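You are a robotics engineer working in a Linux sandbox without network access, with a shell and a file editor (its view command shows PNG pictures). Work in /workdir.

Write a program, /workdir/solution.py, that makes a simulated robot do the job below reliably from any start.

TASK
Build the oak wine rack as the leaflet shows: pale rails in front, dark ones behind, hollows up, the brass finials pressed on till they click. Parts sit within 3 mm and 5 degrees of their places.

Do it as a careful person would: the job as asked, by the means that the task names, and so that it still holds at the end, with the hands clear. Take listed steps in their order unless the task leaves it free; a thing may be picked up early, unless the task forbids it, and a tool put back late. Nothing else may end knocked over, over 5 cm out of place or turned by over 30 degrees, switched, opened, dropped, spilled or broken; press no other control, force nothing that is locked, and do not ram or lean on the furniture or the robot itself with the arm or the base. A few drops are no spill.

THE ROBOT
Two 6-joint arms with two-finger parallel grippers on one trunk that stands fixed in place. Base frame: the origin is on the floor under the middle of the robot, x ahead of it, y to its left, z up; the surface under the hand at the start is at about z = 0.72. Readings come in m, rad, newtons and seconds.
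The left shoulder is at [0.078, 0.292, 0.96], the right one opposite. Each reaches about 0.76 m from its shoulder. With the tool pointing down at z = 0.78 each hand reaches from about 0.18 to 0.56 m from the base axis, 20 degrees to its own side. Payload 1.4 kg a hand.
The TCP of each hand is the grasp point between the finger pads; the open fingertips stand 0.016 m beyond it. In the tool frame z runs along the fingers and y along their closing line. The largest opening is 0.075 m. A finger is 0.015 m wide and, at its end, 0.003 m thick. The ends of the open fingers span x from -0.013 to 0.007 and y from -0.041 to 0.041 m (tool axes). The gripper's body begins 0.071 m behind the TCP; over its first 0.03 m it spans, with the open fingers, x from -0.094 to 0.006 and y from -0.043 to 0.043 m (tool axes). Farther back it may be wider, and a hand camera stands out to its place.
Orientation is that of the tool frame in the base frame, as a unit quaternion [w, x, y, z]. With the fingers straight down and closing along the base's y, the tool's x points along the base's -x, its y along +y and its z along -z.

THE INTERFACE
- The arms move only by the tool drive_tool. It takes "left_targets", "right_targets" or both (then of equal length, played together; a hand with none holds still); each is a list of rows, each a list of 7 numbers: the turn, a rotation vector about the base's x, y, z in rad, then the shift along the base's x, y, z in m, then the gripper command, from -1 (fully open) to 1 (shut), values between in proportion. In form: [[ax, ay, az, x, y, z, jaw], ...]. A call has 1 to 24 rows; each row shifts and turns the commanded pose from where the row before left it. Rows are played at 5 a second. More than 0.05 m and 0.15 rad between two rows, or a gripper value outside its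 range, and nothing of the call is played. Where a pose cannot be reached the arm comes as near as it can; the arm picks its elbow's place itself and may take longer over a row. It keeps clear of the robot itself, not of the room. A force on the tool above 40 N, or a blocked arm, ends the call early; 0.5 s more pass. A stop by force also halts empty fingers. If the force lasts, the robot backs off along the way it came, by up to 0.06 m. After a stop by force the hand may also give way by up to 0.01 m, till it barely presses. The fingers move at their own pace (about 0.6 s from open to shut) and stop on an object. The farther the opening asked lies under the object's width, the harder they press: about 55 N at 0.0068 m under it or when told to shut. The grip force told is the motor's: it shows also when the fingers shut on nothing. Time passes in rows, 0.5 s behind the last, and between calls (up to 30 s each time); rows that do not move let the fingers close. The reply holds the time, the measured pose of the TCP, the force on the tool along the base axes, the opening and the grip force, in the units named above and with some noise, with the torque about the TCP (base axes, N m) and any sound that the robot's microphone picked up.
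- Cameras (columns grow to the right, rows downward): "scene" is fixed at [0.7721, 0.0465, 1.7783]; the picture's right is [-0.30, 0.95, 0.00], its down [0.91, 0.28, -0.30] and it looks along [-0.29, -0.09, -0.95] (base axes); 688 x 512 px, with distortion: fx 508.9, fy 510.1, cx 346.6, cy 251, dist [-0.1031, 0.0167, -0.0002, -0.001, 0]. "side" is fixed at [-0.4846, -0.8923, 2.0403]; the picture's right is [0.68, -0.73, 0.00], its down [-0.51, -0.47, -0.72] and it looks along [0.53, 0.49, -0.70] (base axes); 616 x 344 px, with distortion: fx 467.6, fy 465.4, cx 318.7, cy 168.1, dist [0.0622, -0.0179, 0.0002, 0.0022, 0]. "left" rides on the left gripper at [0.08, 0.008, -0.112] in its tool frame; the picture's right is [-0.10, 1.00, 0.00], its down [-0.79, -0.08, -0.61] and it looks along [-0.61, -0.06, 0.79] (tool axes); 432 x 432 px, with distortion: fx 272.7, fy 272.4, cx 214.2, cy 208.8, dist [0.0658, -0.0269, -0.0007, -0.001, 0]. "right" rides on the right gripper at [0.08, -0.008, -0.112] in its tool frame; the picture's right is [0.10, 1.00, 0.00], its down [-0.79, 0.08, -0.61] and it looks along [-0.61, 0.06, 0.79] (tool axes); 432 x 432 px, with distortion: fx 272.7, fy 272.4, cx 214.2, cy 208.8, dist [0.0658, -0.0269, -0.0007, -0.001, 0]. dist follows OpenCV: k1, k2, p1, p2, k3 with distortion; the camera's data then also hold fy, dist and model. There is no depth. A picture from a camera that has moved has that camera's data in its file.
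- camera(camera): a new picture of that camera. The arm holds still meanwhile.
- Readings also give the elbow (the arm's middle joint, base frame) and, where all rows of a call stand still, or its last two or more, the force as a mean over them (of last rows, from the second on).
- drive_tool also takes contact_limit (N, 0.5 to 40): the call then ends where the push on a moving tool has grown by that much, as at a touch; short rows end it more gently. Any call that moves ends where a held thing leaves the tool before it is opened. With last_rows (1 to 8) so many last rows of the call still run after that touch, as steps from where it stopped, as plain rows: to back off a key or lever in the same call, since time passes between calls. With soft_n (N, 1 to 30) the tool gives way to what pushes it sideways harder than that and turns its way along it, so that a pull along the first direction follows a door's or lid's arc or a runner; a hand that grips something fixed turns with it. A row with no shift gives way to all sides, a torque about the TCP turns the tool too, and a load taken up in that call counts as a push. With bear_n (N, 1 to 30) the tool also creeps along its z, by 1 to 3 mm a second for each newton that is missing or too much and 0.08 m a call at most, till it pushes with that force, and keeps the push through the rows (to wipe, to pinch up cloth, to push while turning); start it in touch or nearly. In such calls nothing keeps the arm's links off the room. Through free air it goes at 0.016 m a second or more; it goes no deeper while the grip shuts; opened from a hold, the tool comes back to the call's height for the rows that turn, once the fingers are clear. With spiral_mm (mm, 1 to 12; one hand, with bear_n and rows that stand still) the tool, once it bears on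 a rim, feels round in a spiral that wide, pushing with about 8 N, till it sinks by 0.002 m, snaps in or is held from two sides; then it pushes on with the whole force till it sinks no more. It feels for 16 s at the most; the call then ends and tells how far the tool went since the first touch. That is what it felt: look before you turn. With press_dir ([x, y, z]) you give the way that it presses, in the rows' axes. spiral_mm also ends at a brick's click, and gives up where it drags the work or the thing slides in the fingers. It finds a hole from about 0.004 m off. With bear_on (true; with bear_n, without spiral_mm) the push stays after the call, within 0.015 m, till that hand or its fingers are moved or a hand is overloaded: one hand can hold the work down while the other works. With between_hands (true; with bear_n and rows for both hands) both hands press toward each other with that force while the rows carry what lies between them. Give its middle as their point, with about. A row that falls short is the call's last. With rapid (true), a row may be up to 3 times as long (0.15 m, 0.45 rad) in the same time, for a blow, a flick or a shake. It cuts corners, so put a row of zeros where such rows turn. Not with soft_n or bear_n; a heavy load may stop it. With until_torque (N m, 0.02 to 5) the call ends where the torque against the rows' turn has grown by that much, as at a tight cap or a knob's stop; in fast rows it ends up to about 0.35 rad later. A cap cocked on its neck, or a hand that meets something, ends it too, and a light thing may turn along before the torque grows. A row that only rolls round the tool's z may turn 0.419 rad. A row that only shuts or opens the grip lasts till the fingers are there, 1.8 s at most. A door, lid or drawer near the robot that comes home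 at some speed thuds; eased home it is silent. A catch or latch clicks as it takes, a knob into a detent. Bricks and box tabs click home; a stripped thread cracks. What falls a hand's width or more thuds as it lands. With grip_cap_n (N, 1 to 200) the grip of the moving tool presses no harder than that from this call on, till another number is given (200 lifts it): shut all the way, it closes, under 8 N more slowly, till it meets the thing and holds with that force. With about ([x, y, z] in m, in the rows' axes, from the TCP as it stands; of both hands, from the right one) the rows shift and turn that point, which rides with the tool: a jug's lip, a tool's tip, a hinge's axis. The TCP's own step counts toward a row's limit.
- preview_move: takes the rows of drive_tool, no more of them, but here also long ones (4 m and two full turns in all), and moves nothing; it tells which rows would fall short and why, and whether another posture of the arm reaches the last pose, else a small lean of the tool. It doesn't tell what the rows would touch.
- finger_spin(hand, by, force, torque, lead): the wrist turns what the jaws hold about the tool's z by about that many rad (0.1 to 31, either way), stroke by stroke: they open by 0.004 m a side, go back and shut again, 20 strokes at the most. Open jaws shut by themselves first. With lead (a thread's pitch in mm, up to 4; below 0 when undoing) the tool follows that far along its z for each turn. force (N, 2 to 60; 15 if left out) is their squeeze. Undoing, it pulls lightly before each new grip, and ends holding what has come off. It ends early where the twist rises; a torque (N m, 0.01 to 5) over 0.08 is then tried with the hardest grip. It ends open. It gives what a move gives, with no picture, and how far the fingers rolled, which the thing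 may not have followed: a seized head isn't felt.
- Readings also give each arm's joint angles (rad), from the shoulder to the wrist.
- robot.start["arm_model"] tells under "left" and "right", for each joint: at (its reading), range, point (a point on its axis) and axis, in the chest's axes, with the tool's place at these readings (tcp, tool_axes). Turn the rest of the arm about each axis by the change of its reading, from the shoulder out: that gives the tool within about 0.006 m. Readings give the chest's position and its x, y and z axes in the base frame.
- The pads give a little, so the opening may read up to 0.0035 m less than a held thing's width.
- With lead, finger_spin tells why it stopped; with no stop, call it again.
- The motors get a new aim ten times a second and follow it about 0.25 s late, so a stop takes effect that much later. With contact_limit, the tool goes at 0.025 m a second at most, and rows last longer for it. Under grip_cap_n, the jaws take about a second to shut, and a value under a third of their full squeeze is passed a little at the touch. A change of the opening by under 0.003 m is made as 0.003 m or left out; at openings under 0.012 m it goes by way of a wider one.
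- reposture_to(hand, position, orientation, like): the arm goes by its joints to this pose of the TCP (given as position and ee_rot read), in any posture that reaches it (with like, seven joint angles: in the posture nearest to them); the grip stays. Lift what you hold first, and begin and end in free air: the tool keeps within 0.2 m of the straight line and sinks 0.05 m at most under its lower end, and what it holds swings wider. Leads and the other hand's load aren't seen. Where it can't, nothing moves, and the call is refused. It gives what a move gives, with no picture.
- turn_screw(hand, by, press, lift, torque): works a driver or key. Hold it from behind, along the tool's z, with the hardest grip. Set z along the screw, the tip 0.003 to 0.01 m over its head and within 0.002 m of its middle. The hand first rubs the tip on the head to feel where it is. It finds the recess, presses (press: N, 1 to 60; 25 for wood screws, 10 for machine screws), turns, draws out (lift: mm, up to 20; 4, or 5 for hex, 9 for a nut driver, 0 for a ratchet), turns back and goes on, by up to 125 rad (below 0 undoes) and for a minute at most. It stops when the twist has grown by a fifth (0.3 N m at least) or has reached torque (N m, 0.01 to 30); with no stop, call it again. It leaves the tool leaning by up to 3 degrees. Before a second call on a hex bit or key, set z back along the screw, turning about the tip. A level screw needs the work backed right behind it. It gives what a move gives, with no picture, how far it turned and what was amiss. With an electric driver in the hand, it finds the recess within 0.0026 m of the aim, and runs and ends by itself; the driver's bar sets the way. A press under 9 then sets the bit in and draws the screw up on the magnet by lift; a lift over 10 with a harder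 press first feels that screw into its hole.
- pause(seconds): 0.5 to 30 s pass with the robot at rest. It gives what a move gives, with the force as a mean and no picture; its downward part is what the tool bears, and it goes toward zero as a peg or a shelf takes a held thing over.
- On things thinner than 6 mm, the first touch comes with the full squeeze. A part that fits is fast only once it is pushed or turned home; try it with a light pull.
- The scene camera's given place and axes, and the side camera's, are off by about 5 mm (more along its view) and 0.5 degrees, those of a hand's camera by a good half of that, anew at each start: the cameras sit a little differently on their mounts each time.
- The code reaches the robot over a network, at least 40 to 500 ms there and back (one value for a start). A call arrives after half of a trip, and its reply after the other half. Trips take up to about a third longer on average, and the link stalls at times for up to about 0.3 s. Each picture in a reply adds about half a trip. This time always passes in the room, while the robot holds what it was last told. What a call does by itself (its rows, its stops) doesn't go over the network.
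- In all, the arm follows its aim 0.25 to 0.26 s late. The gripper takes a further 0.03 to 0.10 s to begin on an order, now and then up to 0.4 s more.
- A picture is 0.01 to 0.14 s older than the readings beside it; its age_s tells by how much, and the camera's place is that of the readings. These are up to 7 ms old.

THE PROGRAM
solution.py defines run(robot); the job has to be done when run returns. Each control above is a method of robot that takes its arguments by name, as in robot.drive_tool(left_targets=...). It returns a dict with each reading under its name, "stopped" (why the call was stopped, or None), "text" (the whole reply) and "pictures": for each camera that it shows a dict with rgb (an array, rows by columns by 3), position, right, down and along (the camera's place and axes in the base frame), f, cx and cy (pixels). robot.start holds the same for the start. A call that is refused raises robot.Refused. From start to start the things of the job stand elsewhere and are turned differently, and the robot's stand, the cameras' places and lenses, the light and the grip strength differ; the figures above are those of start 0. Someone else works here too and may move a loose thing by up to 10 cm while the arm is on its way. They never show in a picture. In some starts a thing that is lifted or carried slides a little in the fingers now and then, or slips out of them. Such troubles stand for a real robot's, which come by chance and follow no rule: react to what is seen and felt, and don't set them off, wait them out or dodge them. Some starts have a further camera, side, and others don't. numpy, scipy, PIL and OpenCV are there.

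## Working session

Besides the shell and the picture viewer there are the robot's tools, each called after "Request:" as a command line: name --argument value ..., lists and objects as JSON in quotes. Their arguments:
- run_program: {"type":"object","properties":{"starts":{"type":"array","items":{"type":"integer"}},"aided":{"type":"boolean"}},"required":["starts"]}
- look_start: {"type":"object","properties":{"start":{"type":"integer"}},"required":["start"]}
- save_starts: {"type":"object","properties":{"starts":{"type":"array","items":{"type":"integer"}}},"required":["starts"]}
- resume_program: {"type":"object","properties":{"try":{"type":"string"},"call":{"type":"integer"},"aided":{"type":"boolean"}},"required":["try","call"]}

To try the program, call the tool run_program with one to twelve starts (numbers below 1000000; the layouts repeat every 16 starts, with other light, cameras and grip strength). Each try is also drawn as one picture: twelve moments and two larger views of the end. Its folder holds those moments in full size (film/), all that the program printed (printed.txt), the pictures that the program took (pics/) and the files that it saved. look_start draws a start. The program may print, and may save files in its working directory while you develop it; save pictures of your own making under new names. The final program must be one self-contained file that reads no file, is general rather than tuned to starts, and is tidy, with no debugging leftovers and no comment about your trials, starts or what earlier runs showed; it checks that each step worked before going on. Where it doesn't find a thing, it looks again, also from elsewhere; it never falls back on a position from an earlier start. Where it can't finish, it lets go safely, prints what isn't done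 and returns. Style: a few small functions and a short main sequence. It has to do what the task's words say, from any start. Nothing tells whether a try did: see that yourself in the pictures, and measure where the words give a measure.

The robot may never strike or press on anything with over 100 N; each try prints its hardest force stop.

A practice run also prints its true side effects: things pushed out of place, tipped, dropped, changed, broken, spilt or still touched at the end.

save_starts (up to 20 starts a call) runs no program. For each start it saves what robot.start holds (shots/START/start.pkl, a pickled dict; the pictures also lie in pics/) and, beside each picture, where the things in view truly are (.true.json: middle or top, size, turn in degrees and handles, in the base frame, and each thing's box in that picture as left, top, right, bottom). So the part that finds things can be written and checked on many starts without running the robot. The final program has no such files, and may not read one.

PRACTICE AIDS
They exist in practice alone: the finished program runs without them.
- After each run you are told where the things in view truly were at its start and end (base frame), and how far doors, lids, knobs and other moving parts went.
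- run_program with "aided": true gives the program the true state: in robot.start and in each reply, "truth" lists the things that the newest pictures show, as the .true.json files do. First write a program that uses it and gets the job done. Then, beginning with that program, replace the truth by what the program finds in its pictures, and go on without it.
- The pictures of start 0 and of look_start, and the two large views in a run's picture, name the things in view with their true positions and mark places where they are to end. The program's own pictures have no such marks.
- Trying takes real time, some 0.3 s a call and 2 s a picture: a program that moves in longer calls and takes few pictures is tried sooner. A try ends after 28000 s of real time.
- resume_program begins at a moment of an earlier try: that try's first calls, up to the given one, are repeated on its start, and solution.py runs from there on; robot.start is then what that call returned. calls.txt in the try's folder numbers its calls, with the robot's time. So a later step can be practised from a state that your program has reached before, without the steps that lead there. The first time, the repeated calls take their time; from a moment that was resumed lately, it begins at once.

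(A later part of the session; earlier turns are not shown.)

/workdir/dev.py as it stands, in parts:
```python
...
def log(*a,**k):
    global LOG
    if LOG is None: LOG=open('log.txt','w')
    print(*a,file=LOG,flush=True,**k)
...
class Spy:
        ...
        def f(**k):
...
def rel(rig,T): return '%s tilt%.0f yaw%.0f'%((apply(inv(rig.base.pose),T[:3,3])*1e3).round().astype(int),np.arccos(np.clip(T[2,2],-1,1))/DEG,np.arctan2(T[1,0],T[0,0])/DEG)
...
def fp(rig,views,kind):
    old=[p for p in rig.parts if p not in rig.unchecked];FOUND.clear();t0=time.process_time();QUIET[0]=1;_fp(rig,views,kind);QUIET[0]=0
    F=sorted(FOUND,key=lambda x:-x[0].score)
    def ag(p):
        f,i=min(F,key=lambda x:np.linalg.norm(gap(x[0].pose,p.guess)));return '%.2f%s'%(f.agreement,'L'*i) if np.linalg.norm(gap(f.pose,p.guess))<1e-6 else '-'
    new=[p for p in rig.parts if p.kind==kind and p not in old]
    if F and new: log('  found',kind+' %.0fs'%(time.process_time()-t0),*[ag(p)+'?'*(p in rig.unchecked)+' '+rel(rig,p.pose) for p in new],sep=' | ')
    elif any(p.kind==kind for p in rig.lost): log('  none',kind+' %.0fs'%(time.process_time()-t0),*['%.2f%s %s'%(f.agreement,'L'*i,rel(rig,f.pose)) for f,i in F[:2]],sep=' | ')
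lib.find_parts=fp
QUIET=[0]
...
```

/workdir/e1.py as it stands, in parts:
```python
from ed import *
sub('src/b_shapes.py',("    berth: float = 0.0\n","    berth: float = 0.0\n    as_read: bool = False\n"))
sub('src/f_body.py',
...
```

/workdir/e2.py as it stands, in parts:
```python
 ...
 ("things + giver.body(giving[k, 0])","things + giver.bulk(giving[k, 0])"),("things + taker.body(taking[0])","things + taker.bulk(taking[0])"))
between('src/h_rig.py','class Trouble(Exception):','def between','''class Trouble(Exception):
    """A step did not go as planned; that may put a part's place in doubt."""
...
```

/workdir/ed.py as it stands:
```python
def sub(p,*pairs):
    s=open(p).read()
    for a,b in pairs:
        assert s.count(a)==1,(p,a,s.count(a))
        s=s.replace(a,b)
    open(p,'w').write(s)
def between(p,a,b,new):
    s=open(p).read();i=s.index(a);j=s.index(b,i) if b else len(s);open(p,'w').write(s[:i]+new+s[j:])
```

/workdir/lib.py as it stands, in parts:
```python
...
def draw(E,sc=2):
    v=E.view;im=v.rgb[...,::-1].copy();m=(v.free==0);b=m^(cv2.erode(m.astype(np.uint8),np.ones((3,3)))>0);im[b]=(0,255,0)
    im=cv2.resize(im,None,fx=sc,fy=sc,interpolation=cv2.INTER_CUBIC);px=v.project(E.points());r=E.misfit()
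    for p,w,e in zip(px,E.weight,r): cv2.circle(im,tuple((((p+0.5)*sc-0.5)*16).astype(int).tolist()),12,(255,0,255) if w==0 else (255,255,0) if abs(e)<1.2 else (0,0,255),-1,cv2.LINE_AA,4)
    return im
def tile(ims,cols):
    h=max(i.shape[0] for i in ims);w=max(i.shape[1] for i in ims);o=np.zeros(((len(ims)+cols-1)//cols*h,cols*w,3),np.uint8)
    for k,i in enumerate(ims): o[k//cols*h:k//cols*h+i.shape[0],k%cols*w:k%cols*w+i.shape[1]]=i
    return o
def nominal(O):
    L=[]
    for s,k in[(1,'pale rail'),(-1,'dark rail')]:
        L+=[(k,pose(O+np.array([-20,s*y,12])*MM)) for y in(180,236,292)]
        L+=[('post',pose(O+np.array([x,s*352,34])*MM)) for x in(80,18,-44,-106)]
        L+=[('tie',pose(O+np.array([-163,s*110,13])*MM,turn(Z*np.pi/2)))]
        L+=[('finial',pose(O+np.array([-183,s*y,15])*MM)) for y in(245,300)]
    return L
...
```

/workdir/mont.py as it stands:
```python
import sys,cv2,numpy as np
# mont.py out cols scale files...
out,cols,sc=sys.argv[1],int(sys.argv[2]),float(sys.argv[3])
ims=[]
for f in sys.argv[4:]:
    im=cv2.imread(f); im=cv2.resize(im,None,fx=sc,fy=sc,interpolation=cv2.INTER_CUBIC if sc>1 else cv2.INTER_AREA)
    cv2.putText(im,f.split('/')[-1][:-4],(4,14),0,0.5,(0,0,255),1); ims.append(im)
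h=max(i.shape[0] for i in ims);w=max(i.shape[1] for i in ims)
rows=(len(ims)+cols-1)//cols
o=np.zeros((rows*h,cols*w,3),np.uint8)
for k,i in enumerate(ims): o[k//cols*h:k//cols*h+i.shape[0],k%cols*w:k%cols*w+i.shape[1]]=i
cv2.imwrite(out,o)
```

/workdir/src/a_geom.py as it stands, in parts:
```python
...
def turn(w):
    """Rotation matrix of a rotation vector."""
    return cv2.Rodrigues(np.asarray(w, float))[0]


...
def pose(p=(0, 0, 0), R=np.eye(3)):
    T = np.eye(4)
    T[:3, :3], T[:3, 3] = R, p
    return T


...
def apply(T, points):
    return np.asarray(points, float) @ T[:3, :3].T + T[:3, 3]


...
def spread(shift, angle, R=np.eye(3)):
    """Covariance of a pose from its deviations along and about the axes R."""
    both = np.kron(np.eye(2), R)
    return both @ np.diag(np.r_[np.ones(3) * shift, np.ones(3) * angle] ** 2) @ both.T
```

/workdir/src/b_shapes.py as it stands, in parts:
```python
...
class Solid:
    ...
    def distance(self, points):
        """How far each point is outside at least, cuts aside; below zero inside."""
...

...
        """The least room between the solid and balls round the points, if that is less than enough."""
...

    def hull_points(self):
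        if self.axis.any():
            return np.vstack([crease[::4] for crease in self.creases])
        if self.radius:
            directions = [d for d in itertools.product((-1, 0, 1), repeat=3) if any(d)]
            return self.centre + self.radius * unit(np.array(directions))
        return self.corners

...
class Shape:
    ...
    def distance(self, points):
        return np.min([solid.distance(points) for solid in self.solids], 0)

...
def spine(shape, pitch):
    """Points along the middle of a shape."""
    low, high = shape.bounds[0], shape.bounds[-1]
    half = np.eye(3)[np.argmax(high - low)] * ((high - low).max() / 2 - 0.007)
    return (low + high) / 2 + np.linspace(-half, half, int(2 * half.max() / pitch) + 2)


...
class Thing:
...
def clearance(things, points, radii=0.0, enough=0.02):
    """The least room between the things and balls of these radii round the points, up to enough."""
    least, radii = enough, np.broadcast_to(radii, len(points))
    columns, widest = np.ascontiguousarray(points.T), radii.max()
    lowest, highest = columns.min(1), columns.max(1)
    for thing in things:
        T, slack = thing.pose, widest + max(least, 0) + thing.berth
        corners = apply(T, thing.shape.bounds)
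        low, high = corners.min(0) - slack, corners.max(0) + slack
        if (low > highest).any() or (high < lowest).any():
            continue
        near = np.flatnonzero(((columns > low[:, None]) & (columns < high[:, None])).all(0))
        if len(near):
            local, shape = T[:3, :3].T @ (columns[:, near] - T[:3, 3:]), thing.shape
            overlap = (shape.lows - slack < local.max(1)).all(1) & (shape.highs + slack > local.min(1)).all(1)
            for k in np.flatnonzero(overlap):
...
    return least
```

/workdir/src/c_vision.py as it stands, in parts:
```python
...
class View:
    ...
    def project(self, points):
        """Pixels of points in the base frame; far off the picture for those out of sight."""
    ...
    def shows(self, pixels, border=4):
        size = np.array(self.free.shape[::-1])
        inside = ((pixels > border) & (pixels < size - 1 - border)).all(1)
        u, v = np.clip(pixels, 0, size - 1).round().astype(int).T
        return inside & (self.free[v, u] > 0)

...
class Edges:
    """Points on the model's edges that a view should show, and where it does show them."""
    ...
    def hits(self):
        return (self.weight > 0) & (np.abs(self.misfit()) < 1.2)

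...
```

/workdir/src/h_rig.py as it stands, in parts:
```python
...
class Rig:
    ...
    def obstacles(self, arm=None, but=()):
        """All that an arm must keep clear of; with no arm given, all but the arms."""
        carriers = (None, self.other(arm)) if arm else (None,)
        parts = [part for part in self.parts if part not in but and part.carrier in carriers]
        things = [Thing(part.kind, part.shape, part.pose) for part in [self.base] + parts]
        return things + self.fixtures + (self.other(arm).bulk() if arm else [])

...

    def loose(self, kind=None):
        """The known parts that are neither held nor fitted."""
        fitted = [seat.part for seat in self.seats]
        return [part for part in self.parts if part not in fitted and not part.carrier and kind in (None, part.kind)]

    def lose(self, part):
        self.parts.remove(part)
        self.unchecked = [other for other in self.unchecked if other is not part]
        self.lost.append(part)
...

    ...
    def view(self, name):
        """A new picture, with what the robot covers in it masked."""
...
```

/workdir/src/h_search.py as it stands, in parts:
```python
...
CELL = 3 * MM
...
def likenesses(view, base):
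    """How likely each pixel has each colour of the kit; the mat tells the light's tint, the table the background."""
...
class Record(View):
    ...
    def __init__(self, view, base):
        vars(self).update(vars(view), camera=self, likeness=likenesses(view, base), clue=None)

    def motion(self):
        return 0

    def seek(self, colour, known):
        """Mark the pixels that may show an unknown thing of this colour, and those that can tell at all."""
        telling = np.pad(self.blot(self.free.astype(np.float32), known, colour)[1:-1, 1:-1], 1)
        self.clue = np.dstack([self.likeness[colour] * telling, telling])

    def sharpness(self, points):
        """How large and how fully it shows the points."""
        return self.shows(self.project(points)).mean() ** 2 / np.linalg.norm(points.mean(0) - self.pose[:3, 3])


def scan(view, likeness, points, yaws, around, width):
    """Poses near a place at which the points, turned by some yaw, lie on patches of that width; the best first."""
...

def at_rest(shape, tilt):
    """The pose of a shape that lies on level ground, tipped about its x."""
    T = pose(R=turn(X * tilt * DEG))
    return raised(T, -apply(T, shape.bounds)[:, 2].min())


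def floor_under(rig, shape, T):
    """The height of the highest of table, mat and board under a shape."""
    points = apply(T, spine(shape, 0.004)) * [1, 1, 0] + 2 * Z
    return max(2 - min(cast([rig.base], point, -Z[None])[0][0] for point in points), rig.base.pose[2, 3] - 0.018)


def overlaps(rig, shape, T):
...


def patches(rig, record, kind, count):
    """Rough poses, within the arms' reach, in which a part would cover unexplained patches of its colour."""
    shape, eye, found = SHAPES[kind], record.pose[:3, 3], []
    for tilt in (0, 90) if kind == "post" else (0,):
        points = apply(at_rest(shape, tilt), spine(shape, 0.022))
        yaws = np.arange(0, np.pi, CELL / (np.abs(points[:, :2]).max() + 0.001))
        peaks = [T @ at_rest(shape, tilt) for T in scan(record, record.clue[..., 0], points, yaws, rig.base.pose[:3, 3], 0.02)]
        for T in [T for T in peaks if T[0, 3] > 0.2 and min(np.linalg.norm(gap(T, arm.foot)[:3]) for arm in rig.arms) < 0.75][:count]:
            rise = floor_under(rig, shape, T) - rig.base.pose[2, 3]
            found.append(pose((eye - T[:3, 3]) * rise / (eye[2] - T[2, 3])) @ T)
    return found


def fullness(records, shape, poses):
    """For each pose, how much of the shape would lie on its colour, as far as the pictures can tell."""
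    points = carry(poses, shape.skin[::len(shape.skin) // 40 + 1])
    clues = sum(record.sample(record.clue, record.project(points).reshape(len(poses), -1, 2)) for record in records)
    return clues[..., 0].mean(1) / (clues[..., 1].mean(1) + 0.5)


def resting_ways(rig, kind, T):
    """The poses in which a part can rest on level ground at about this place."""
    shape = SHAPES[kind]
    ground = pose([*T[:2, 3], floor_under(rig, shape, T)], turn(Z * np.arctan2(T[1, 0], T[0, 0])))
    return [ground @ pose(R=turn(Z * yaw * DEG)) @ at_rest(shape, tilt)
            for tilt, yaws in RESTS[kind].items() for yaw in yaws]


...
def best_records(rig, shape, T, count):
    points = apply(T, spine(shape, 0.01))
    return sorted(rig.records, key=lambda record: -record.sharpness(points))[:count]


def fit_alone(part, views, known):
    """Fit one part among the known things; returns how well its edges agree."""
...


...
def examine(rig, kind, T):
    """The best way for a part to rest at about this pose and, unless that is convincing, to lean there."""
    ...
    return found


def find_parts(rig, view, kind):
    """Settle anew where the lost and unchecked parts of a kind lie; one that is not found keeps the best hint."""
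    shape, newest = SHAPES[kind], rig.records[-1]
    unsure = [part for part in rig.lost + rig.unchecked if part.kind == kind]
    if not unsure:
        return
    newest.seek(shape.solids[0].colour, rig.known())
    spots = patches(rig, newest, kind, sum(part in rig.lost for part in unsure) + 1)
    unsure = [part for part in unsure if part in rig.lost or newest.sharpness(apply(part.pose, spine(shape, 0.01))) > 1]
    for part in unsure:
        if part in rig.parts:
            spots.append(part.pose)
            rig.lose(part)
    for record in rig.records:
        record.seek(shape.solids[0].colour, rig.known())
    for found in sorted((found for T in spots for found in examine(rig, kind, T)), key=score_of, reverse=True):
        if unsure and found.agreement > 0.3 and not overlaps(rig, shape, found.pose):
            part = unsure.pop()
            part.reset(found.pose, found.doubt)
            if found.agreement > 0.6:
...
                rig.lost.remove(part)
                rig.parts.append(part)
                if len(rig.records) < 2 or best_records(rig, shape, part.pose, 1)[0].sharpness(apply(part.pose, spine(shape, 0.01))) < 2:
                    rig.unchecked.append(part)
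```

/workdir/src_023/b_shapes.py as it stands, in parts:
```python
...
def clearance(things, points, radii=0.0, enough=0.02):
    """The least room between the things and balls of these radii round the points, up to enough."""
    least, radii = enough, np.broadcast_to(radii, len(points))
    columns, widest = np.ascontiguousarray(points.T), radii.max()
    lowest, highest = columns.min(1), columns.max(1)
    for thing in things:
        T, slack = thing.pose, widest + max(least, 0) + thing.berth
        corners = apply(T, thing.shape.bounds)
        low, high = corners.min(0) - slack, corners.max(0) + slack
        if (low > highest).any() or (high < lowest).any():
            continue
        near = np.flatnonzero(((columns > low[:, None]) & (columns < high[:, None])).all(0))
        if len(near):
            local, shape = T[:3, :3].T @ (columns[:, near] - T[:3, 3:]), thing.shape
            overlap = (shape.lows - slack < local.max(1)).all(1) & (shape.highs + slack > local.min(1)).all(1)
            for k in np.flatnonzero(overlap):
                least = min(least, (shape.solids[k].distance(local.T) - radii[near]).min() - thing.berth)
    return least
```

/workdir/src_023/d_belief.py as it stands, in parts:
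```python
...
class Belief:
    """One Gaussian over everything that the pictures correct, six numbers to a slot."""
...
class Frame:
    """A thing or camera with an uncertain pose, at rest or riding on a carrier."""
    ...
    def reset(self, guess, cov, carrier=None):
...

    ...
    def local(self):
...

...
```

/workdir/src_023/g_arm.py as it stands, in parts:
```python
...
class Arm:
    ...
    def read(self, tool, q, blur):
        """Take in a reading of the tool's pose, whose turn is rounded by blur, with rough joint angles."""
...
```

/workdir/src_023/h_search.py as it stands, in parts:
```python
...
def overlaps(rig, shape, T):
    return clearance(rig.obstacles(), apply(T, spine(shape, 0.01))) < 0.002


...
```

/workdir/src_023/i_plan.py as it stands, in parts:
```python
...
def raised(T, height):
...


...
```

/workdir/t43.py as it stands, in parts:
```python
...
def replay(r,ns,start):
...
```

```bash
cd /workdir && python3 - <<'EOF'
from ed import *
sub('src/b_shapes.py',("""                least = min(least, (shape.solids[k].distance(local.T) - radii[near]).min() - thing.berth)
""","""                least = min(least, shape.solids[k].room(local.T, radii[near] + thing.berth, least))
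"""),
("""    def hull_points(self):
""","""    def room(self, points, radii, enough):
        \"\"\"The least room between the solid and balls round the points, if that is less than enough.\"\"\"
        rooms = self.distance(points) - radii
        for cut in self.cuts if rooms.min() < enough else ():
            rooms = np.maximum(rooms, -cut.distance(points) - radii)
        return rooms.min()

    def hull_points(self):
"""))
sub('src/h_rig.py',("""    def loose(self, kind=None):""","""    def known(self):
        return [Thing(part.kind, part.shape, part.pose) for part in [self.base] + self.parts]

    def loose(self, kind=None):"""))
s=open('src/h_search.py').read().replace('rig.obstacles()','rig.known()');open('src/h_search.py','w').write(s)
sub('src/h_search.py',("""    return clearance(rig.known(), apply(T, spine(shape, 0.01))) < -0.002
""","""    return min(clearance(rig.known(), apply(T, spine(shape, 0.01)), 0.003), clearance(rig.known(), apply(T, shape.skin))) < -0.005
"""))
EOF
cat > t44.py <<'EOF'
from t43 import *
rig=replay('023_start52',list(range(1,9)),52)
T=rig.base.pose@pose([-0.183,-0.3,0.015]);sh=SHAPES['finial']
for r in rig.records: r.seek('brass',rig.known())
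recs=best_records(rig,sh,T,3);part=Frame(Belief(1),T,spread(3*MM,0.003),None,'finial',sh)
E=fit(part.belief,recs,lambda view,_:Edges(view,[part],2,rig.known()),(7,4,2.5,2))
ims=[]
for e,r in zip(E,recs):
    print(rig.records.index(r),r.sharpness(apply(T,spine(sh,.01))),len(e.owner),e.hits().mean(),e.shading.mean())
    u,v=(r.project(T[None,:3,3])[0]*5).astype(int);ims.append(draw(e,5)[max(v-130,0):v+130,max(u-130,0):u+130])
cv2.imwrite('v/a.jpg',tile(ims,3))
EOF
python3 t44.py
```

```text
023_start52 | 1 | -> | 8 | 66s | lost | ['finial'] | unchecked | ['post', 'post', 'post'] | finial [-200  299   11] tilt90 yaw-22
7 3.061412615286385 93 0.7634408602150538 0.3978494623655914
0 0.6774294875180569 37 0.1891891891891892 0.13513513513513514
1 0.11701597630996724 10 0.4 0.4
```

```bash
cd /workdir && python3 - <<'EOF'
from ed import *
sub('src/h_search.py',("""        vars(self).update(vars(view), camera=self, likeness=likenesses(view, base), clue=None)
""","""        vars(self).update(vars(view), camera=self, likeness=likenesses(view, base), clue=None)
        self.free = cv2.erode(view.free, np.ones((9, 9)))
"""))
EOF
cat > eps.py <<'EOF'
"""search episodes of runs"""
import sys,re
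for d in sys.argv[1:]:
    L=open(d+'/log.txt').read().split('\n');on=False
    for l in L:
        if l.startswith('- RECOVER'): on=True;ns=[];why=l[10:60];odd=[];lose=[]
        elif on and l.startswith(' look#'): ns.append(int(re.findall(r'#(\d+)',l)[0]))
        elif on and 'ODD' in l: odd.append(re.sub(r"[{}':]|\s+(?=\s)",'',l[6:]))
        elif on and 'LOSE' in l: lose.append(l.split('[')[0][7:])
        elif on and l.startswith('  lost'):
            on=False
            if ns and lose: print('%s:%d-%d'%(d[5:],ns[0],ns[-1]),'#',lose,l[7:],odd[-2:])
EOF
python3 eps.py runs/023_* | cut -c1-230
```

```text
023_start14:14-14 # ['dark rail '] [] ['dark bottle rail [ -0. -77. 28.] yaw 39.0, tilt 0']
023_start14:51-51 # ['post '] [] ['turned post [ 73. -185. 55.] yaw -56.0, tilt 0']
023_start14:102-102 # ['post '] [] ['turned post [ 35. 251. 55.] yaw -106.0, tilt 0']
023_start14:117-117 # ['post '] [] ['turned post [ 22. -243. 55.] yaw -73.0, tilt 0']
023_start14:141-141 # ['post '] [] ['turned post [ 11. -98. 28.] yaw -77.0, tilt 90']
023_start18:77-77 # ['dark rail '] [] ['dark bottle rail [ 56. -58. 43.] yaw 34.0, tilt 23']
023_start18:115-133 # ['post ', 'dark rail ', 'finial '] ['post'] ['dark bottle rail [ 56. -58. 43.] yaw 33.0, tilt 22', 'turned post [ 378. -279. -6.] yaw 151.0, tilt 90']
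023_start18:148-166 # ['post ', 'finial ', 'dark rail ', 'dark rail '] ['post', 'post'] ['dark bottle rail [ 56. -58. 43.] yaw 33.0, tilt 22', 'turned post [ 378. -279. -6.] yaw 151.0, tilt 90']
023_start18:168-186 # ['dark rail '] ['post', 'post', 'dark rail'] ['dark bottle rail [ 56. -58. 43.] yaw 33.0, tilt 22', 'turned post [ 378. -279. -6.] yaw 151.0, tilt 90']
023_start31:22-22 # ['pale rail '] [] ['pale neck rail [ 10. 156. 12.] yaw 0.0, tilt 0']
023_start31:74-74 # ['dark rail '] [] ['pale neck rail [ 10. 156. 12.] yaw 0.0, tilt 0', 'dark bottle rail [ -9. -63. 28.] yaw 66.0, tilt 90']
023_start31:79-79 # ['dark rail '] [] ['dark bottle rail [ -9. -63. 28.] yaw 66.0, tilt 90', 'dark bottle rail [ 5. -241. 12.] yaw 21.0, tilt 0']
023_start31:94-94 # ['pale rail '] [] ['dark bottle rail [ -9. -63. 28.] yaw 66.0, tilt 90', 'pale neck rail [ -8. 253. 12.] yaw -12.0, tilt 0']
023_start31:109-112 # ['post '] [] ['turned post [ 96. 216. 12.] yaw -64.0, tilt 90', 'dark bottle rail [ -9. -63. 28.] yaw 66.0, tilt 90']
023_start31:117-127 # ['post ', 'finial '] [] ['turned post [-116. 231. 12.] yaw -81.0, tilt 90', 'dark bottle rail [ -9. -63. 28.] yaw 66.0, tilt 90']
023_start31:142-160 # ['post ', 'post ', 'post '] ['post', 'post'] ['turned post [ -16. -248. 12.] yaw 70.0, tilt 90', 'turned post [ 5. -687. -726.] yaw 13.0, tilt 90']
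023_start31:177-195 # ['post '] ['post'] ['turned post [ -16. -248. 12.] yaw 70.0, tilt 90', 'turned post [ 5. -687. -726.] yaw 13.0, tilt 90']
023_start33:106-106 # ['post '] [] []
023_start33:139-139 # ['dark rail '] [] ['dark bottle rail [ -4. -218. 12.] yaw 20.0, tilt 0']
023_start33:165-168 # ['tie '] [] ['side tie [-161. 31. 16.] yaw 10.0, tilt 6']
023_start33:174-192 # ['tie '] ['tie'] ['side tie [-508. -126. -734.] yaw -73.0, tilt 180']
023_start39:152-156 # ['tie '] [] ['side tie [-159. 261. 9.] yaw 61.0, tilt 28']
023_start5:14-14 # ['dark rail '] [] ['dark bottle rail [ 57. -32. 28.] yaw -91.0, tilt 0']
023_start5:58-59 # ['post '] [] ['turned post [-100. 261. 55.] yaw -106.0, tilt 0']
023_start5:74-75 # ['post '] [] ['turned post [ -5. -192. 14.] yaw -121.0, tilt 87']
023_start5:110-111 # ['post '] [] ['turned post [ 68. 145. 55.] yaw -94.0, tilt 0', 'turned post [ -0. -186. 12.] yaw -123.0, tilt 90']
023_start5:125-143 # ['post '] ['post'] ['turned post [ 71. -261. 24.] yaw -32.0, tilt 76', 'turned post [ -0. -186. 12.] yaw -123.0, tilt 90']
023_start52:106-124 # ['finial '] ['post'] ['dark bottle rail [ 6. -277. 12.] yaw 1.0, tilt 0']
023_start61:149-149 # ['pale rail '] [] ['pale neck rail [-18. 244. 12.] yaw -16.0, tilt 0']
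023_start61:173-173 # ['tie '] [] ['side tie [-156. -82. 13.] yaw 154.0, tilt 180']
023_start61:179-180 # ['tie ', 'finial '] [] ['side tie [-149. -71. 13.] yaw 158.0, tilt 180']
023_start61:193-193 # ['finial '] [] []
```

```bash
cd /workdir && python3 - <<'EOF'
from ed import *
sub('t43.py',("        else:\n            for a,b","""            N=np.array([T[:3,3] for k,T in nominal(np.zeros(3))])
            for p in rig.loose():
                if np.linalg.norm(N-apply(inv(rig.base.pose),p.pose[:3,3]),axis=1).min()>0.004: _l=dev.QUIET[0];rig.lose(p)
        else:
            for a,b"""))
EOF
(python3 t43.py -v 023_start18:115-121 023_start5:125-131 023_start39:152-156 > v/o1.txt 2>&1 &
python3 t43.py -v 023_start33:165-168 023_start31:142-150 023_start31:117-127 023_start61:179-180 > v/o2.txt 2>&1; wait); cat v/o1.txt v/o2.txt | grep -v "^ look" | cut -c1-250
```

```text
  LOSE finial [-189 -256   11] tilt90 yaw13
  LOSE finial [-199  306   11] tilt90 yaw135
  LOSE dark rail [-265  -92   -6] tilt90 yaw-90
  found | dark rail 2s | 0.67? [-264  -94   -6] tilt90 yaw-90
  none | post 1s
  found | finial 2s | 0.68? [-186 -252   11] tilt90 yaw-170
  found | dark rail 1s | -? [-264  -94   -6] tilt90 yaw-90
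  none | post 0s
  none | finial 0s
  found | dark rail 2s | -? [-264  -94   -6] tilt90 yaw-90
  none | post 2s | 0.55L [-274  784   43] tilt81 yaw18 | 0.44L [-260  711   57] tilt76 yaw19
  none | finial 0s
  found | dark rail 2s | -? [-264  -94   -6] tilt90 yaw-90
  none | post 1s | 0.03 [ 41 634  16] tilt0 yaw162 | 0.00L [ 58 698 -29] tilt66 yaw127
  none | finial 0s
  found | dark rail 1s | -? [-264  -94   -6] tilt90 yaw-90
  none | post 0s
  found | finial 2s | -? [-186 -252   11] tilt90 yaw-171
  found | dark rail 1s | -? [-264  -94   -6] tilt90 yaw-90
  none | post 0s
  none | finial 0s
023_start18 | 115 | -> | 121 | 36s | lost | ['post', 'finial'] | unchecked | ['dark rail', 'finial'] | dark rail err [-100.6   15.6  -19. ] tilt 90 true 0 | finial [-186 -251   11] tilt90 yaw-171
  LOSE finial [-194 -250   10] tilt90 yaw-147
  LOSE post [ -18 -174   12] tilt90 yaw56
  found | post 2s | 0.94? [ -18 -174   12] tilt90 yaw56
  found | finial 0s | 0.70? [-191 -250   11] tilt90 yaw36
  found | post 2s | 0.94? [ -18 -174   12] tilt90 yaw56 | 0.80L [  73 -241   18] tilt75 yaw4
  found | finial 1s | -? [-191 -250   11] tilt90 yaw36
  found | post 2s | 0.96 [ -18 -174   12] tilt90 yaw56
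  found | finial 1s | -? [-191 -250   11] tilt90 yaw36
  found | finial 1s | -? [-191 -250   11] tilt90 yaw36
  found | finial 1s | -? [-191 -250   11] tilt90 yaw36
023_start5 | 125 | -> | 131 | 19s | lost | [] | unchecked | ['finial'] | finial [-191 -250   11] tilt90 yaw36 | post err [ 1.2  0.1 -0.2] tilt 75 true 76 | post err [0.1 0.6 0. ] tilt 90 true 90
  found | tie 1s | -? [-163 -110   13] tilt0 yaw91 | 0.86? [-161  262    4] tilt0 yaw152
  found | tie 1s | -? [-163 -110   13] tilt0 yaw91 | 0.73? [-156  258    4] tilt0 yaw152
  found | tie 2s | -? [-163 -110   13] tilt0 yaw91 | 0.74 [-158  260    4] tilt0 yaw152
  found | tie 1s | -? [-163 -110   13] tilt0 yaw91
  found | tie 2s | 0.76 [-163 -109   13] tilt0 yaw91
023_start39 | 152 | -> | 156 | 14s | lost | [] | unchecked | [] | tie err [ 0.6 -0.7 -4.7] tilt 0 true 28
  found | tie 1s | 0.73? [-161   31   13] tilt0 yaw101
  found | tie 2s | 0.71 [-161   34   13] tilt0 yaw102
023_start33 | 165 | -> | 166 | 9s | lost | [] | unchecked | [] | tie err [-0.2  3.  -3. ] tilt 0 true 6
  LOSE pale rail [ 10 156  12] tilt0 yaw1
  LOSE dark rail [ -9 -63  28] tilt90 yaw-113
  LOSE post [ 77 207  12] tilt90 yaw116
  LOSE finial [-198  300   11] tilt90 yaw-83
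  found | dark rail 1s | 0.89? [ -9 -63  28] tilt90 yaw-113
  found | pale rail 1s | 0.93? [ 11 156  12] tilt0 yaw1
  found | post 3s | 0.91? [ 77 207  12] tilt90 yaw117
  found | finial 0s | 0.68? [-197  301   11] tilt90 yaw-81
  LOSE post [ -44 -352   34] tilt0 yaw-0
  found | dark rail 1s | -? [ -9 -63  28] tilt90 yaw-113
  found | pale rail 1s | -? [ 11 156  12] tilt0 yaw1
  found | post 1s | -? [ 77 207  12] tilt90 yaw117
  found | dark rail 2s | 0.85 [ -9 -63  28] tilt90 yaw-113
  found | pale rail 1s | -? [ 11 156  12] tilt0 yaw1
  found | post 1s | -? [ 77 207  12] tilt90 yaw117
  found | finial 1s | -? [-197  301   11] tilt90 yaw-81
  found | pale rail 1s | -? [ 11 156  12] tilt0 yaw1
  found | post 1s | -? [ 77 207  12] tilt90 yaw117
  found | finial 1s | -? [-197  301   11] tilt90 yaw-81
  found | post 1s | -? [ 77 207  12] tilt90 yaw117
  found | pale rail 1s | -? [ 11 156  12] tilt0 yaw1
  found | post 1s | -? [ 77 207  12] tilt90 yaw117
  found | pale rail 1s | -? [ 11 156  12] tilt0 yaw1
  found | post 2s | -? [ 77 207  12] tilt90 yaw117
  found | pale rail 2s | 0.91? [ 11 156  12] tilt0 yaw1
  found | post 4s | 0.95? [ 77 207  12] tilt90 yaw117
  found | finial 1s | -? [-197  301   11] tilt90 yaw-81
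  found | pale rail 1s | -? [ 11 156  12] tilt0 yaw1
  found | post 3s | -? [ 77 207  12] tilt90 yaw117
  found | finial 2s | -? [-197  301   11] tilt90 yaw-81
023_start31 | 142 | -> | 150 | 47s | lost | ['post', 'post'] | unchecked | ['finial', 'pale rail', 'post'] | finial [-197  301   11] tilt90 yaw-81 | dark rail err [ 0.  -0.1 -0.1] tilt 90 true 90 | post err [0.1 0.4 0. ] tilt 90 true 90
  LOSE finial [-198  303   10] tilt90 yaw-82
  LOSE pale rail [ 10 156  12] tilt0 yaw1
  LOSE dark rail [ -9 -63  28] tilt90 yaw-113
  LOSE post [ 78 207  12] tilt90 yaw116
  found | dark rail 1s | 0.90? [ -9 -63  28] tilt90 yaw-113
  found | pale rail 1s | 0.92? [ 11 156  12] tilt0 yaw1
  found | post 1s | 0.91? [ 77 207  12] tilt90 yaw117
  found | finial 1s | 0.74? [-197  301   11] tilt90 yaw-80
  found | dark rail 1s | -? [ -9 -63  28] tilt90 yaw-113
  found | pale rail 2s | 0.94 [ 10 156  12] tilt0 yaw1
  found | post 2s | 0.88 [ 78 207  12] tilt90 yaw116
  found | dark rail 3s | 0.89 [ -9 -64  28] tilt90 yaw-113
  found | post 2s | 0.90? [-96 235  12] tilt90 yaw-80
  found | finial 1s | -? [-197  301   11] tilt90 yaw-80
  found | post 1s | 0.93 [-96 235  12] tilt90 yaw-80
  found | finial 3s | 0.69 [-198  300   11] tilt90 yaw-84
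023_start31 | 117 | -> | 120 | 21s | lost | [] | unchecked | [] | post err [ 0.5  0.4 -0. ] tilt 90 true 90 | dark rail err [ 0.  -0.8 -0.2] tilt 90 true 90 | post err [-0.3  0.4 -0.1] tilt 90 true 90 | finial [-198  300   11] tilt90 yaw-84
  LOSE finial [-197 -256   11] tilt90 yaw130
  found | tie 1s | 0.69? [-150  -70   13] tilt0 yaw69
  found | finial 1s | 0.74? [-196 -259   11] tilt90 yaw127
  found | tie 2s | 0.69 [-149  -70   13] tilt0 yaw68
  found | finial 1s | 0.72 [-195 -259   11] tilt90 yaw129
023_start61 | 179 | -> | 180 | 6s | lost | [] | unchecked | [] | tie err [-0.3  0.7 -0.1] tilt 0 true 180 | finial [-195 -259   11] tilt90 yaw129
```

```bash
cd /workdir && python3 - <<'EOF'
from ed import *
between('src/h_search.py','def patches','def fullness','''def patches(rig, record, kind, count):
    """Rough poses in which a part would cover unexplained patches of its colour."""
    shape, eye, origin, found = SHAPES[kind], record.pose[:3, 3], rig.base.pose[:3, 3], []
    for tilt in (0, 90) if kind == "post" else (0,):
        points = apply(at_rest(shape, tilt), spine(shape, 0.022))
        yaws = np.arange(0, np.pi, CELL / (np.abs(points[:, :2]).max() + 0.001))
        peaks = (T @ at_rest(shape, tilt) for T in scan(record, record.clue[..., 0], points, yaws, origin, 0.02))
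        for T in itertools.islice((T for T in peaks if within_reach(rig, T)), count):
            rise = floor_under(rig, shape, T) - origin[2]
            found.append(pose((eye - T[:3, 3]) * rise / (eye[2] - T[2, 3])) @ T)
    return found


''')
sub('src/h_search.py',("def patches(",'''def within_reach(rig, T):
    """Whether a place lies over the table, near enough for a hand."""
    far = min(np.linalg.norm(T[:3, 3] - arm.foot[:3, 3]) for arm in rig.arms)
    return far < 0.75 and apply(inv(rig.base.pose), T[:3, 3])[0] > -0.245


def patches('''),("found.agreement > 0.3 and not overlaps(rig, shape, found.pose)","found.agreement > 0.3 and within_reach(rig, found.pose) and not overlaps(rig, shape, found.pose)"))
between('dev.py',"    new=[p for p in rig.parts if p.kind==kind and p not in old]","lib.find_parts=fp","""    new=[p for p in rig.parts if p.kind==kind and p not in old and ag(p)!='-']
    if new: log('  found',kind,*[ag(p)+'?'*(p in rig.unchecked)+' '+rel(rig,p.pose) for p in new],*(['(L %.2f %s)'%(f.agreement,rel(rig,f.pose)) for f,i in F if i][:1] if len(new)==1 and 'L' not in ag(new[0]) else []),sep=' | ')
    elif F and F[0][0].agreement>0.3 and any(p.kind==kind for p in rig.lost): log('  none',kind,*['%.2f%s %s'%(f.agreement,'L'*i,rel(rig,f.pose)) for f,i in F[:2]],sep=' | ')
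""")
EOF
python3 t43.py -v 023_start18:115-125 023_start39:152-155 023_start33:165-168 2>&1 | grep -v "^ look" | cut -c1-250;  python3 mont.py v/a.jpg 3 0.7 runs/023_start31/o/14[234]_*.jpg runs/023_start18/o/11[567]_*.jpg
```

```text
  LOSE finial [-189 -256   11] tilt90 yaw13
  LOSE finial [-199  306   11] tilt90 yaw135
  LOSE dark rail [-265  -92   -6] tilt90 yaw-90
  none | dark rail | 0.62 [ 58 -56  28] tilt180 yaw33 | 0.44 [-20 291  12] tilt0 yaw1
  found | finial | 0.68? [-186 -252   11] tilt90 yaw-170
Traceback (most recent call last):
  File "/workdir/t43.py", line 38, in <module>
    r,ns=a.split(':');lo,hi=map(int,ns.split('-'));replay(r,list(range(lo,hi+1)),int(r.split('start')[1]))
                                                   ~~~~~~^^^^^^^^^^^^^^^^^^^^^^^^^^^^^^^^^^^^^^^^^^^^^^^^^
  File "/workdir/t43.py", line 24, in replay
    lib.take_stock(rig,name)
    ~~~~~~~~~~~~~~^^^^^^^^^^
  File "/workdir/src/k_job.py", line 21, in take_stock
    find_parts(rig, view, kind)
    ~~~~~~~~~~^^^^^^^^^^^^^^^^^
  File "/workdir/dev.py", line 114, in fp
    new=[p for p in rig.parts if p.kind==kind and p not in old and ag(p)!='-']
                                                                   ~~^^^
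  File "/workdir/dev.py", line 113, in ag
    f,i=min(F,key=lambda x:np.linalg.norm(gap(x[0].pose,p.guess)));return '%.2f%s'%(f.agreement,'L'*i) if np.linalg.norm(gap(f.pose,p.guess))<1e-6 else '-'
        ~~~^^^^^^^^^^^^^^^^^^^^^^^^^^^^^^^^^^^^^^^^^^^^^^^^^^^^^^^
ValueError: min() iterable argument is empty
```

```bash
cd /workdir && python3 - <<'EOF'
from ed import *
between('src/h_search.py','def find_parts',None,'''def find_parts(rig, view, kind):
    """Settle anew where the lost parts of a kind lie, and the unchecked ones that the newest picture shows."""
    shape, newest = SHAPES[kind], rig.records[-1]
    doubted = [part for part in rig.unchecked if part.kind == kind and newest.sharpness(shape, part.pose) > 1]
    lost = [part for part in rig.lost if part.kind == kind]
    if not doubted + lost:
        return
    newest.seek(shape, rig.known())
    spots = patches(rig, newest, kind, len(lost) + 1) + [part.pose for part in doubted]
    for part in doubted:
        rig.lose(part)
    for record in rig.records:
        record.seek(shape, rig.known())
    findings = sorted((found for T in spots for found in examine(rig, kind, T)), key=score_of, reverse=True)
    fitting = (found for found in findings if found.agreement > 0.6 and plausible(rig, shape, found.pose))
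    for part, found in zip(doubted + lost, fitting):
        part.reset(found.pose, found.doubt)
        fit_alone(part, [view], rig.known())
        rig.lost.remove(part)
        rig.parts.append(part)
        if len(rig.records) < 2 or max(record.sharpness(shape, part.pose) for record in rig.records) < 2:
            rig.unchecked.append(part)
''')
between('src/h_search.py','def overlaps','def within_reach','')
sub('src/h_search.py',("def patches(",'''def plausible(rig, shape, T):
    """Whether a part could lie there: within reach, on something and not in it."""
    room = clearance(rig.known(), apply(T, shape.skin))
    touching = min(room, apply(T, shape.skin)[:, 2].min() - rig.base.pose[2, 3] + 0.018)
    inside = min(room, clearance(rig.known(), apply(T, spine(shape, 0.01)), 0.003)) < -0.005
    return within_reach(rig, T) and abs(touching) < 0.01 and not inside


def patches('''),
('''    def seek(self, colour, known):
        """Mark the pixels that may show an unknown thing of this colour, and those that can tell at all."""
''','''    def seek(self, shape, known):
        """Mark the pixels that may show an unknown thing of this shape's colour, and those that can tell at all."""
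        colour = shape.solids[0].colour
'''),
('''    def sharpness(self, points):
        """How large and how fully it shows the points."""
''','''    def sharpness(self, shape, T):
        """How large and how fully it would show a shape."""
        points = apply(T, spine(shape, 0.01))
'''),
('''    points = apply(T, spine(shape, 0.01))
    return sorted(rig.records, key=lambda record: -record.sharpness(points))[:count]''','''    return sorted(rig.records, key=lambda record: -record.sharpness(shape, T))[:count]'''))
sub('dev.py',("and p not in old and ag(p)!='-']","and p not in old and F and ag(p)!='-']"))
EOF
python3 t43.py -v 023_start18:115-125 023_start39:152-155 023_start33:165-168 2>&1 | grep -v "^ look" | cut -c1-250;  python3 mont.py v/a.jpg 3 0.7 runs/023_start31/o/14[234]_*.jpg runs/023_start18/o/11[567]_*.jpg
```

```text
  LOSE finial [-189 -256   11] tilt90 yaw13
  LOSE finial [-199  306   11] tilt90 yaw135
  LOSE dark rail [-265  -92   -6] tilt90 yaw-90
  none | dark rail | 0.62 [ 58 -56  28] tilt180 yaw33 | 0.44 [-20 291  12] tilt0 yaw1
  found | finial | 0.68? [-186 -252   11] tilt90 yaw-170
  found | dark rail | 0.74L [ 56 -59  43] tilt22 yaw34
  none | post | 0.35L [-239  633   59] tilt66 yaw28 | 0.28L [-249  666   57] tilt70 yaw20
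  none | finial | 0.57L [-194  301    8] tilt39 yaw-80 | 0.55L [-192  300   10] tilt33 yaw-72
  found | finial | 0.66 [-185 -254   11] tilt90 yaw15 | (L 0.32 [-185 -256    9] tilt2 yaw-142)
  found | finial | 0.72? [-196  304   11] tilt90 yaw141 | (L 0.57 [-194  302    7] tilt35 yaw-58)
023_start18 | 115 | -> | 125 | 33s | lost | ['post'] | unchecked | ['finial'] | dark rail err [-0.1 -0.7 -0.4] tilt 22 true 22 | finial [-185 -254   11] tilt90 yaw15 | finial [-196  304   11] tilt90 yaw141
  found | tie | 0.86? [-161  262    4] tilt0 yaw152
  found | tie | 0.73? [-156  258    4] tilt0 yaw152 | (L 0.73 [-159  261    5] tilt8 yaw152)
  found | tie | 0.74 [-158  260    4] tilt0 yaw152 | (L 0.79 [-158  260    8] tilt162 yaw152)
023_start39 | 152 | -> | 155 | 7s | lost | [] | unchecked | ['tie'] | tie err [ 0.8 -0.6 -4.7] tilt 0 true 28
  found | tie | 0.73? [-161   31   13] tilt0 yaw101
  found | tie | 0.71 [-161   34   13] tilt0 yaw102 | (L 0.27 [-158   35   -8] tilt130 yaw114)
023_start33 | 165 | -> | 166 | 4s | lost | [] | unchecked | [] | tie err [-0.2  3.  -3. ] tilt 0 true 6
```

View /workdir/v/a.jpg

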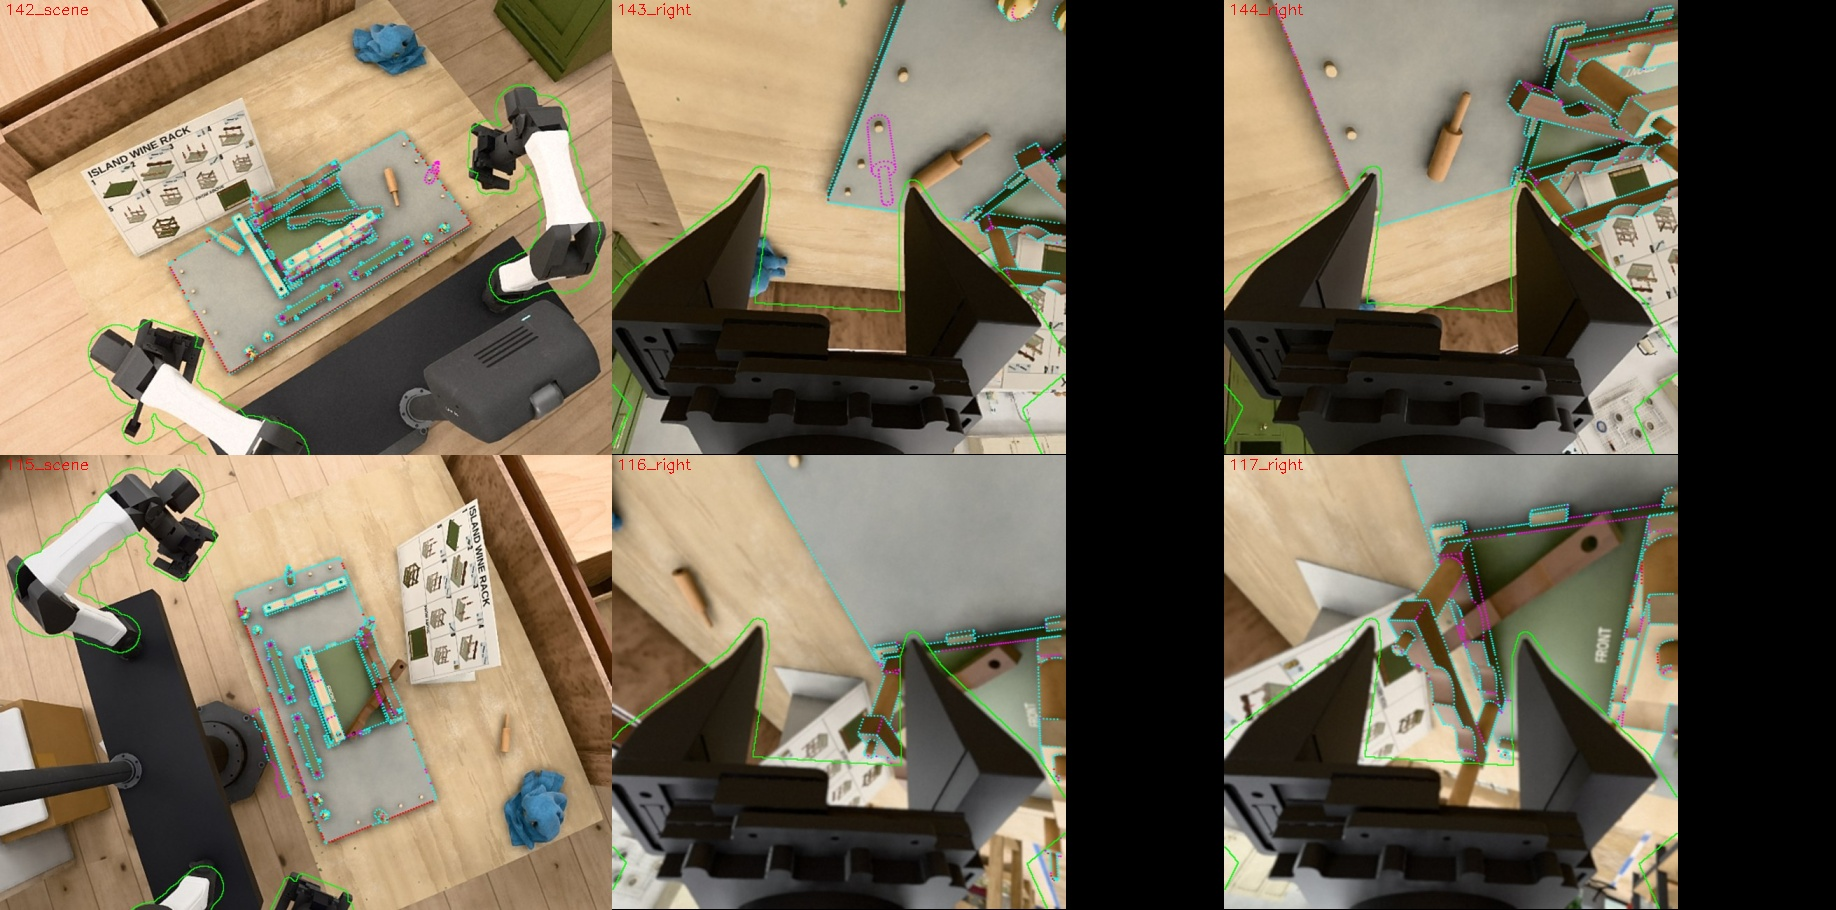

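```bash
cd /workdir && python3 - <<'EOF'
from ed import *
between('src/h_search.py','def at_rest','def floor_under','''def at_rest(shape, tilt):
    """The pose of a shape that lies on level ground with its middle over the origin, tipped about its x."""
    T = pose(R=turn(X * tilt * DEG)) @ pose(-shape.bounds.mean(0))
    return raised(T, -apply(T, shape.bounds)[:, 2].min())


''')
sub('src/h_search.py',("""    ground = pose([*T[:2, 3], floor_under(rig, shape, T)], turn(Z * np.arctan2(T[1, 0], T[0, 0])))
""","""    x, y, _ = apply(T, shape.bounds.mean(0))
    ground = pose([x, y, floor_under(rig, shape, T)], turn(Z * np.arctan2(T[1, 0], T[0, 0])))
"""),("if found.agreement > 0.6 and plausible","if found.agreement > 0.55 and plausible"))
EOF
(python3 t43.py -v 023_start31:142-145 023_start31:109-112 023_start31:117-120 > v/o1.txt 2>&1 &
python3 t43.py  023_start52:1-9 > v/o2.txt 2>&1; wait); cat v/o1.txt v/o2.txt | grep -E "post|start" | cut -c1-250
```

```text
  LOSE post [ 77 207  12] tilt90 yaw116
  found | post | 0.91? [ 77 207  12] tilt90 yaw117 | 0.83? [   4 -255   12] tilt90 yaw-109
  LOSE post [ -44 -352   34] tilt0 yaw-0
  found | post | 0.79? [   5 -255   12] tilt90 yaw-110
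  found | post | 0.86 [   4 -255   12] tilt90 yaw-109
023_start31 | 142 | -> | 145 | 16s | lost | ['post'] | unchecked | ['pale rail', 'post', 'finial'] | post err [ 0.4  0.2 -0. ] tilt 90 true 90 | finial [-197  301   11] tilt90 yaw-81 | dark rail err [ 0.   0.1 -0.2] tilt 90 true 90 | post err [ 0.4  
  found | post | 0.91? [ 77 207  12] tilt90 yaw117
  found | post | 0.88? [ 77 207  12] tilt90 yaw117 | (L 0.13 [ 47 -17  -2] tilt127 yaw-129)
  found | post | 0.85 [ 78 207  12] tilt90 yaw116
023_start31 | 109 | -> | 112 | 20s | lost | [] | unchecked | ['finial'] | finial [-197  301   11] tilt90 yaw-80 | dark rail err [-0.2 -0.7 -0.2] tilt 90 true 90 | post err [ 0.6  0.3 -0.1] tilt 90 true 90
  LOSE post [ 78 207  12] tilt90 yaw116
  found | post | 0.92? [-95 235  12] tilt90 yaw-80 | 0.91? [ 77 207  12] tilt90 yaw117
  found | post | 0.88 [ 78 207  12] tilt90 yaw116 | 0.85? [-95 235  12] tilt90 yaw-80
  found | post | 0.91? [-96 235  12] tilt90 yaw-80
  found | post | 0.93 [-96 235  12] tilt90 yaw-80
023_start31 | 117 | -> | 120 | 21s | lost | [] | unchecked | [] | post err [ 0.6  0.4 -0. ] tilt 90 true 90 | dark rail err [ 0.  -0.8 -0.2] tilt 90 true 90 | post err [-0.3  0.4 -0.1] tilt 90 true 90 | finial [-198  300   11] tilt90 yaw-84
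023_start52 | 1 | -> | 9 | 70s | lost | [] | unchecked | ['post'] | finial [-200  298   11] tilt90 yaw-22
```

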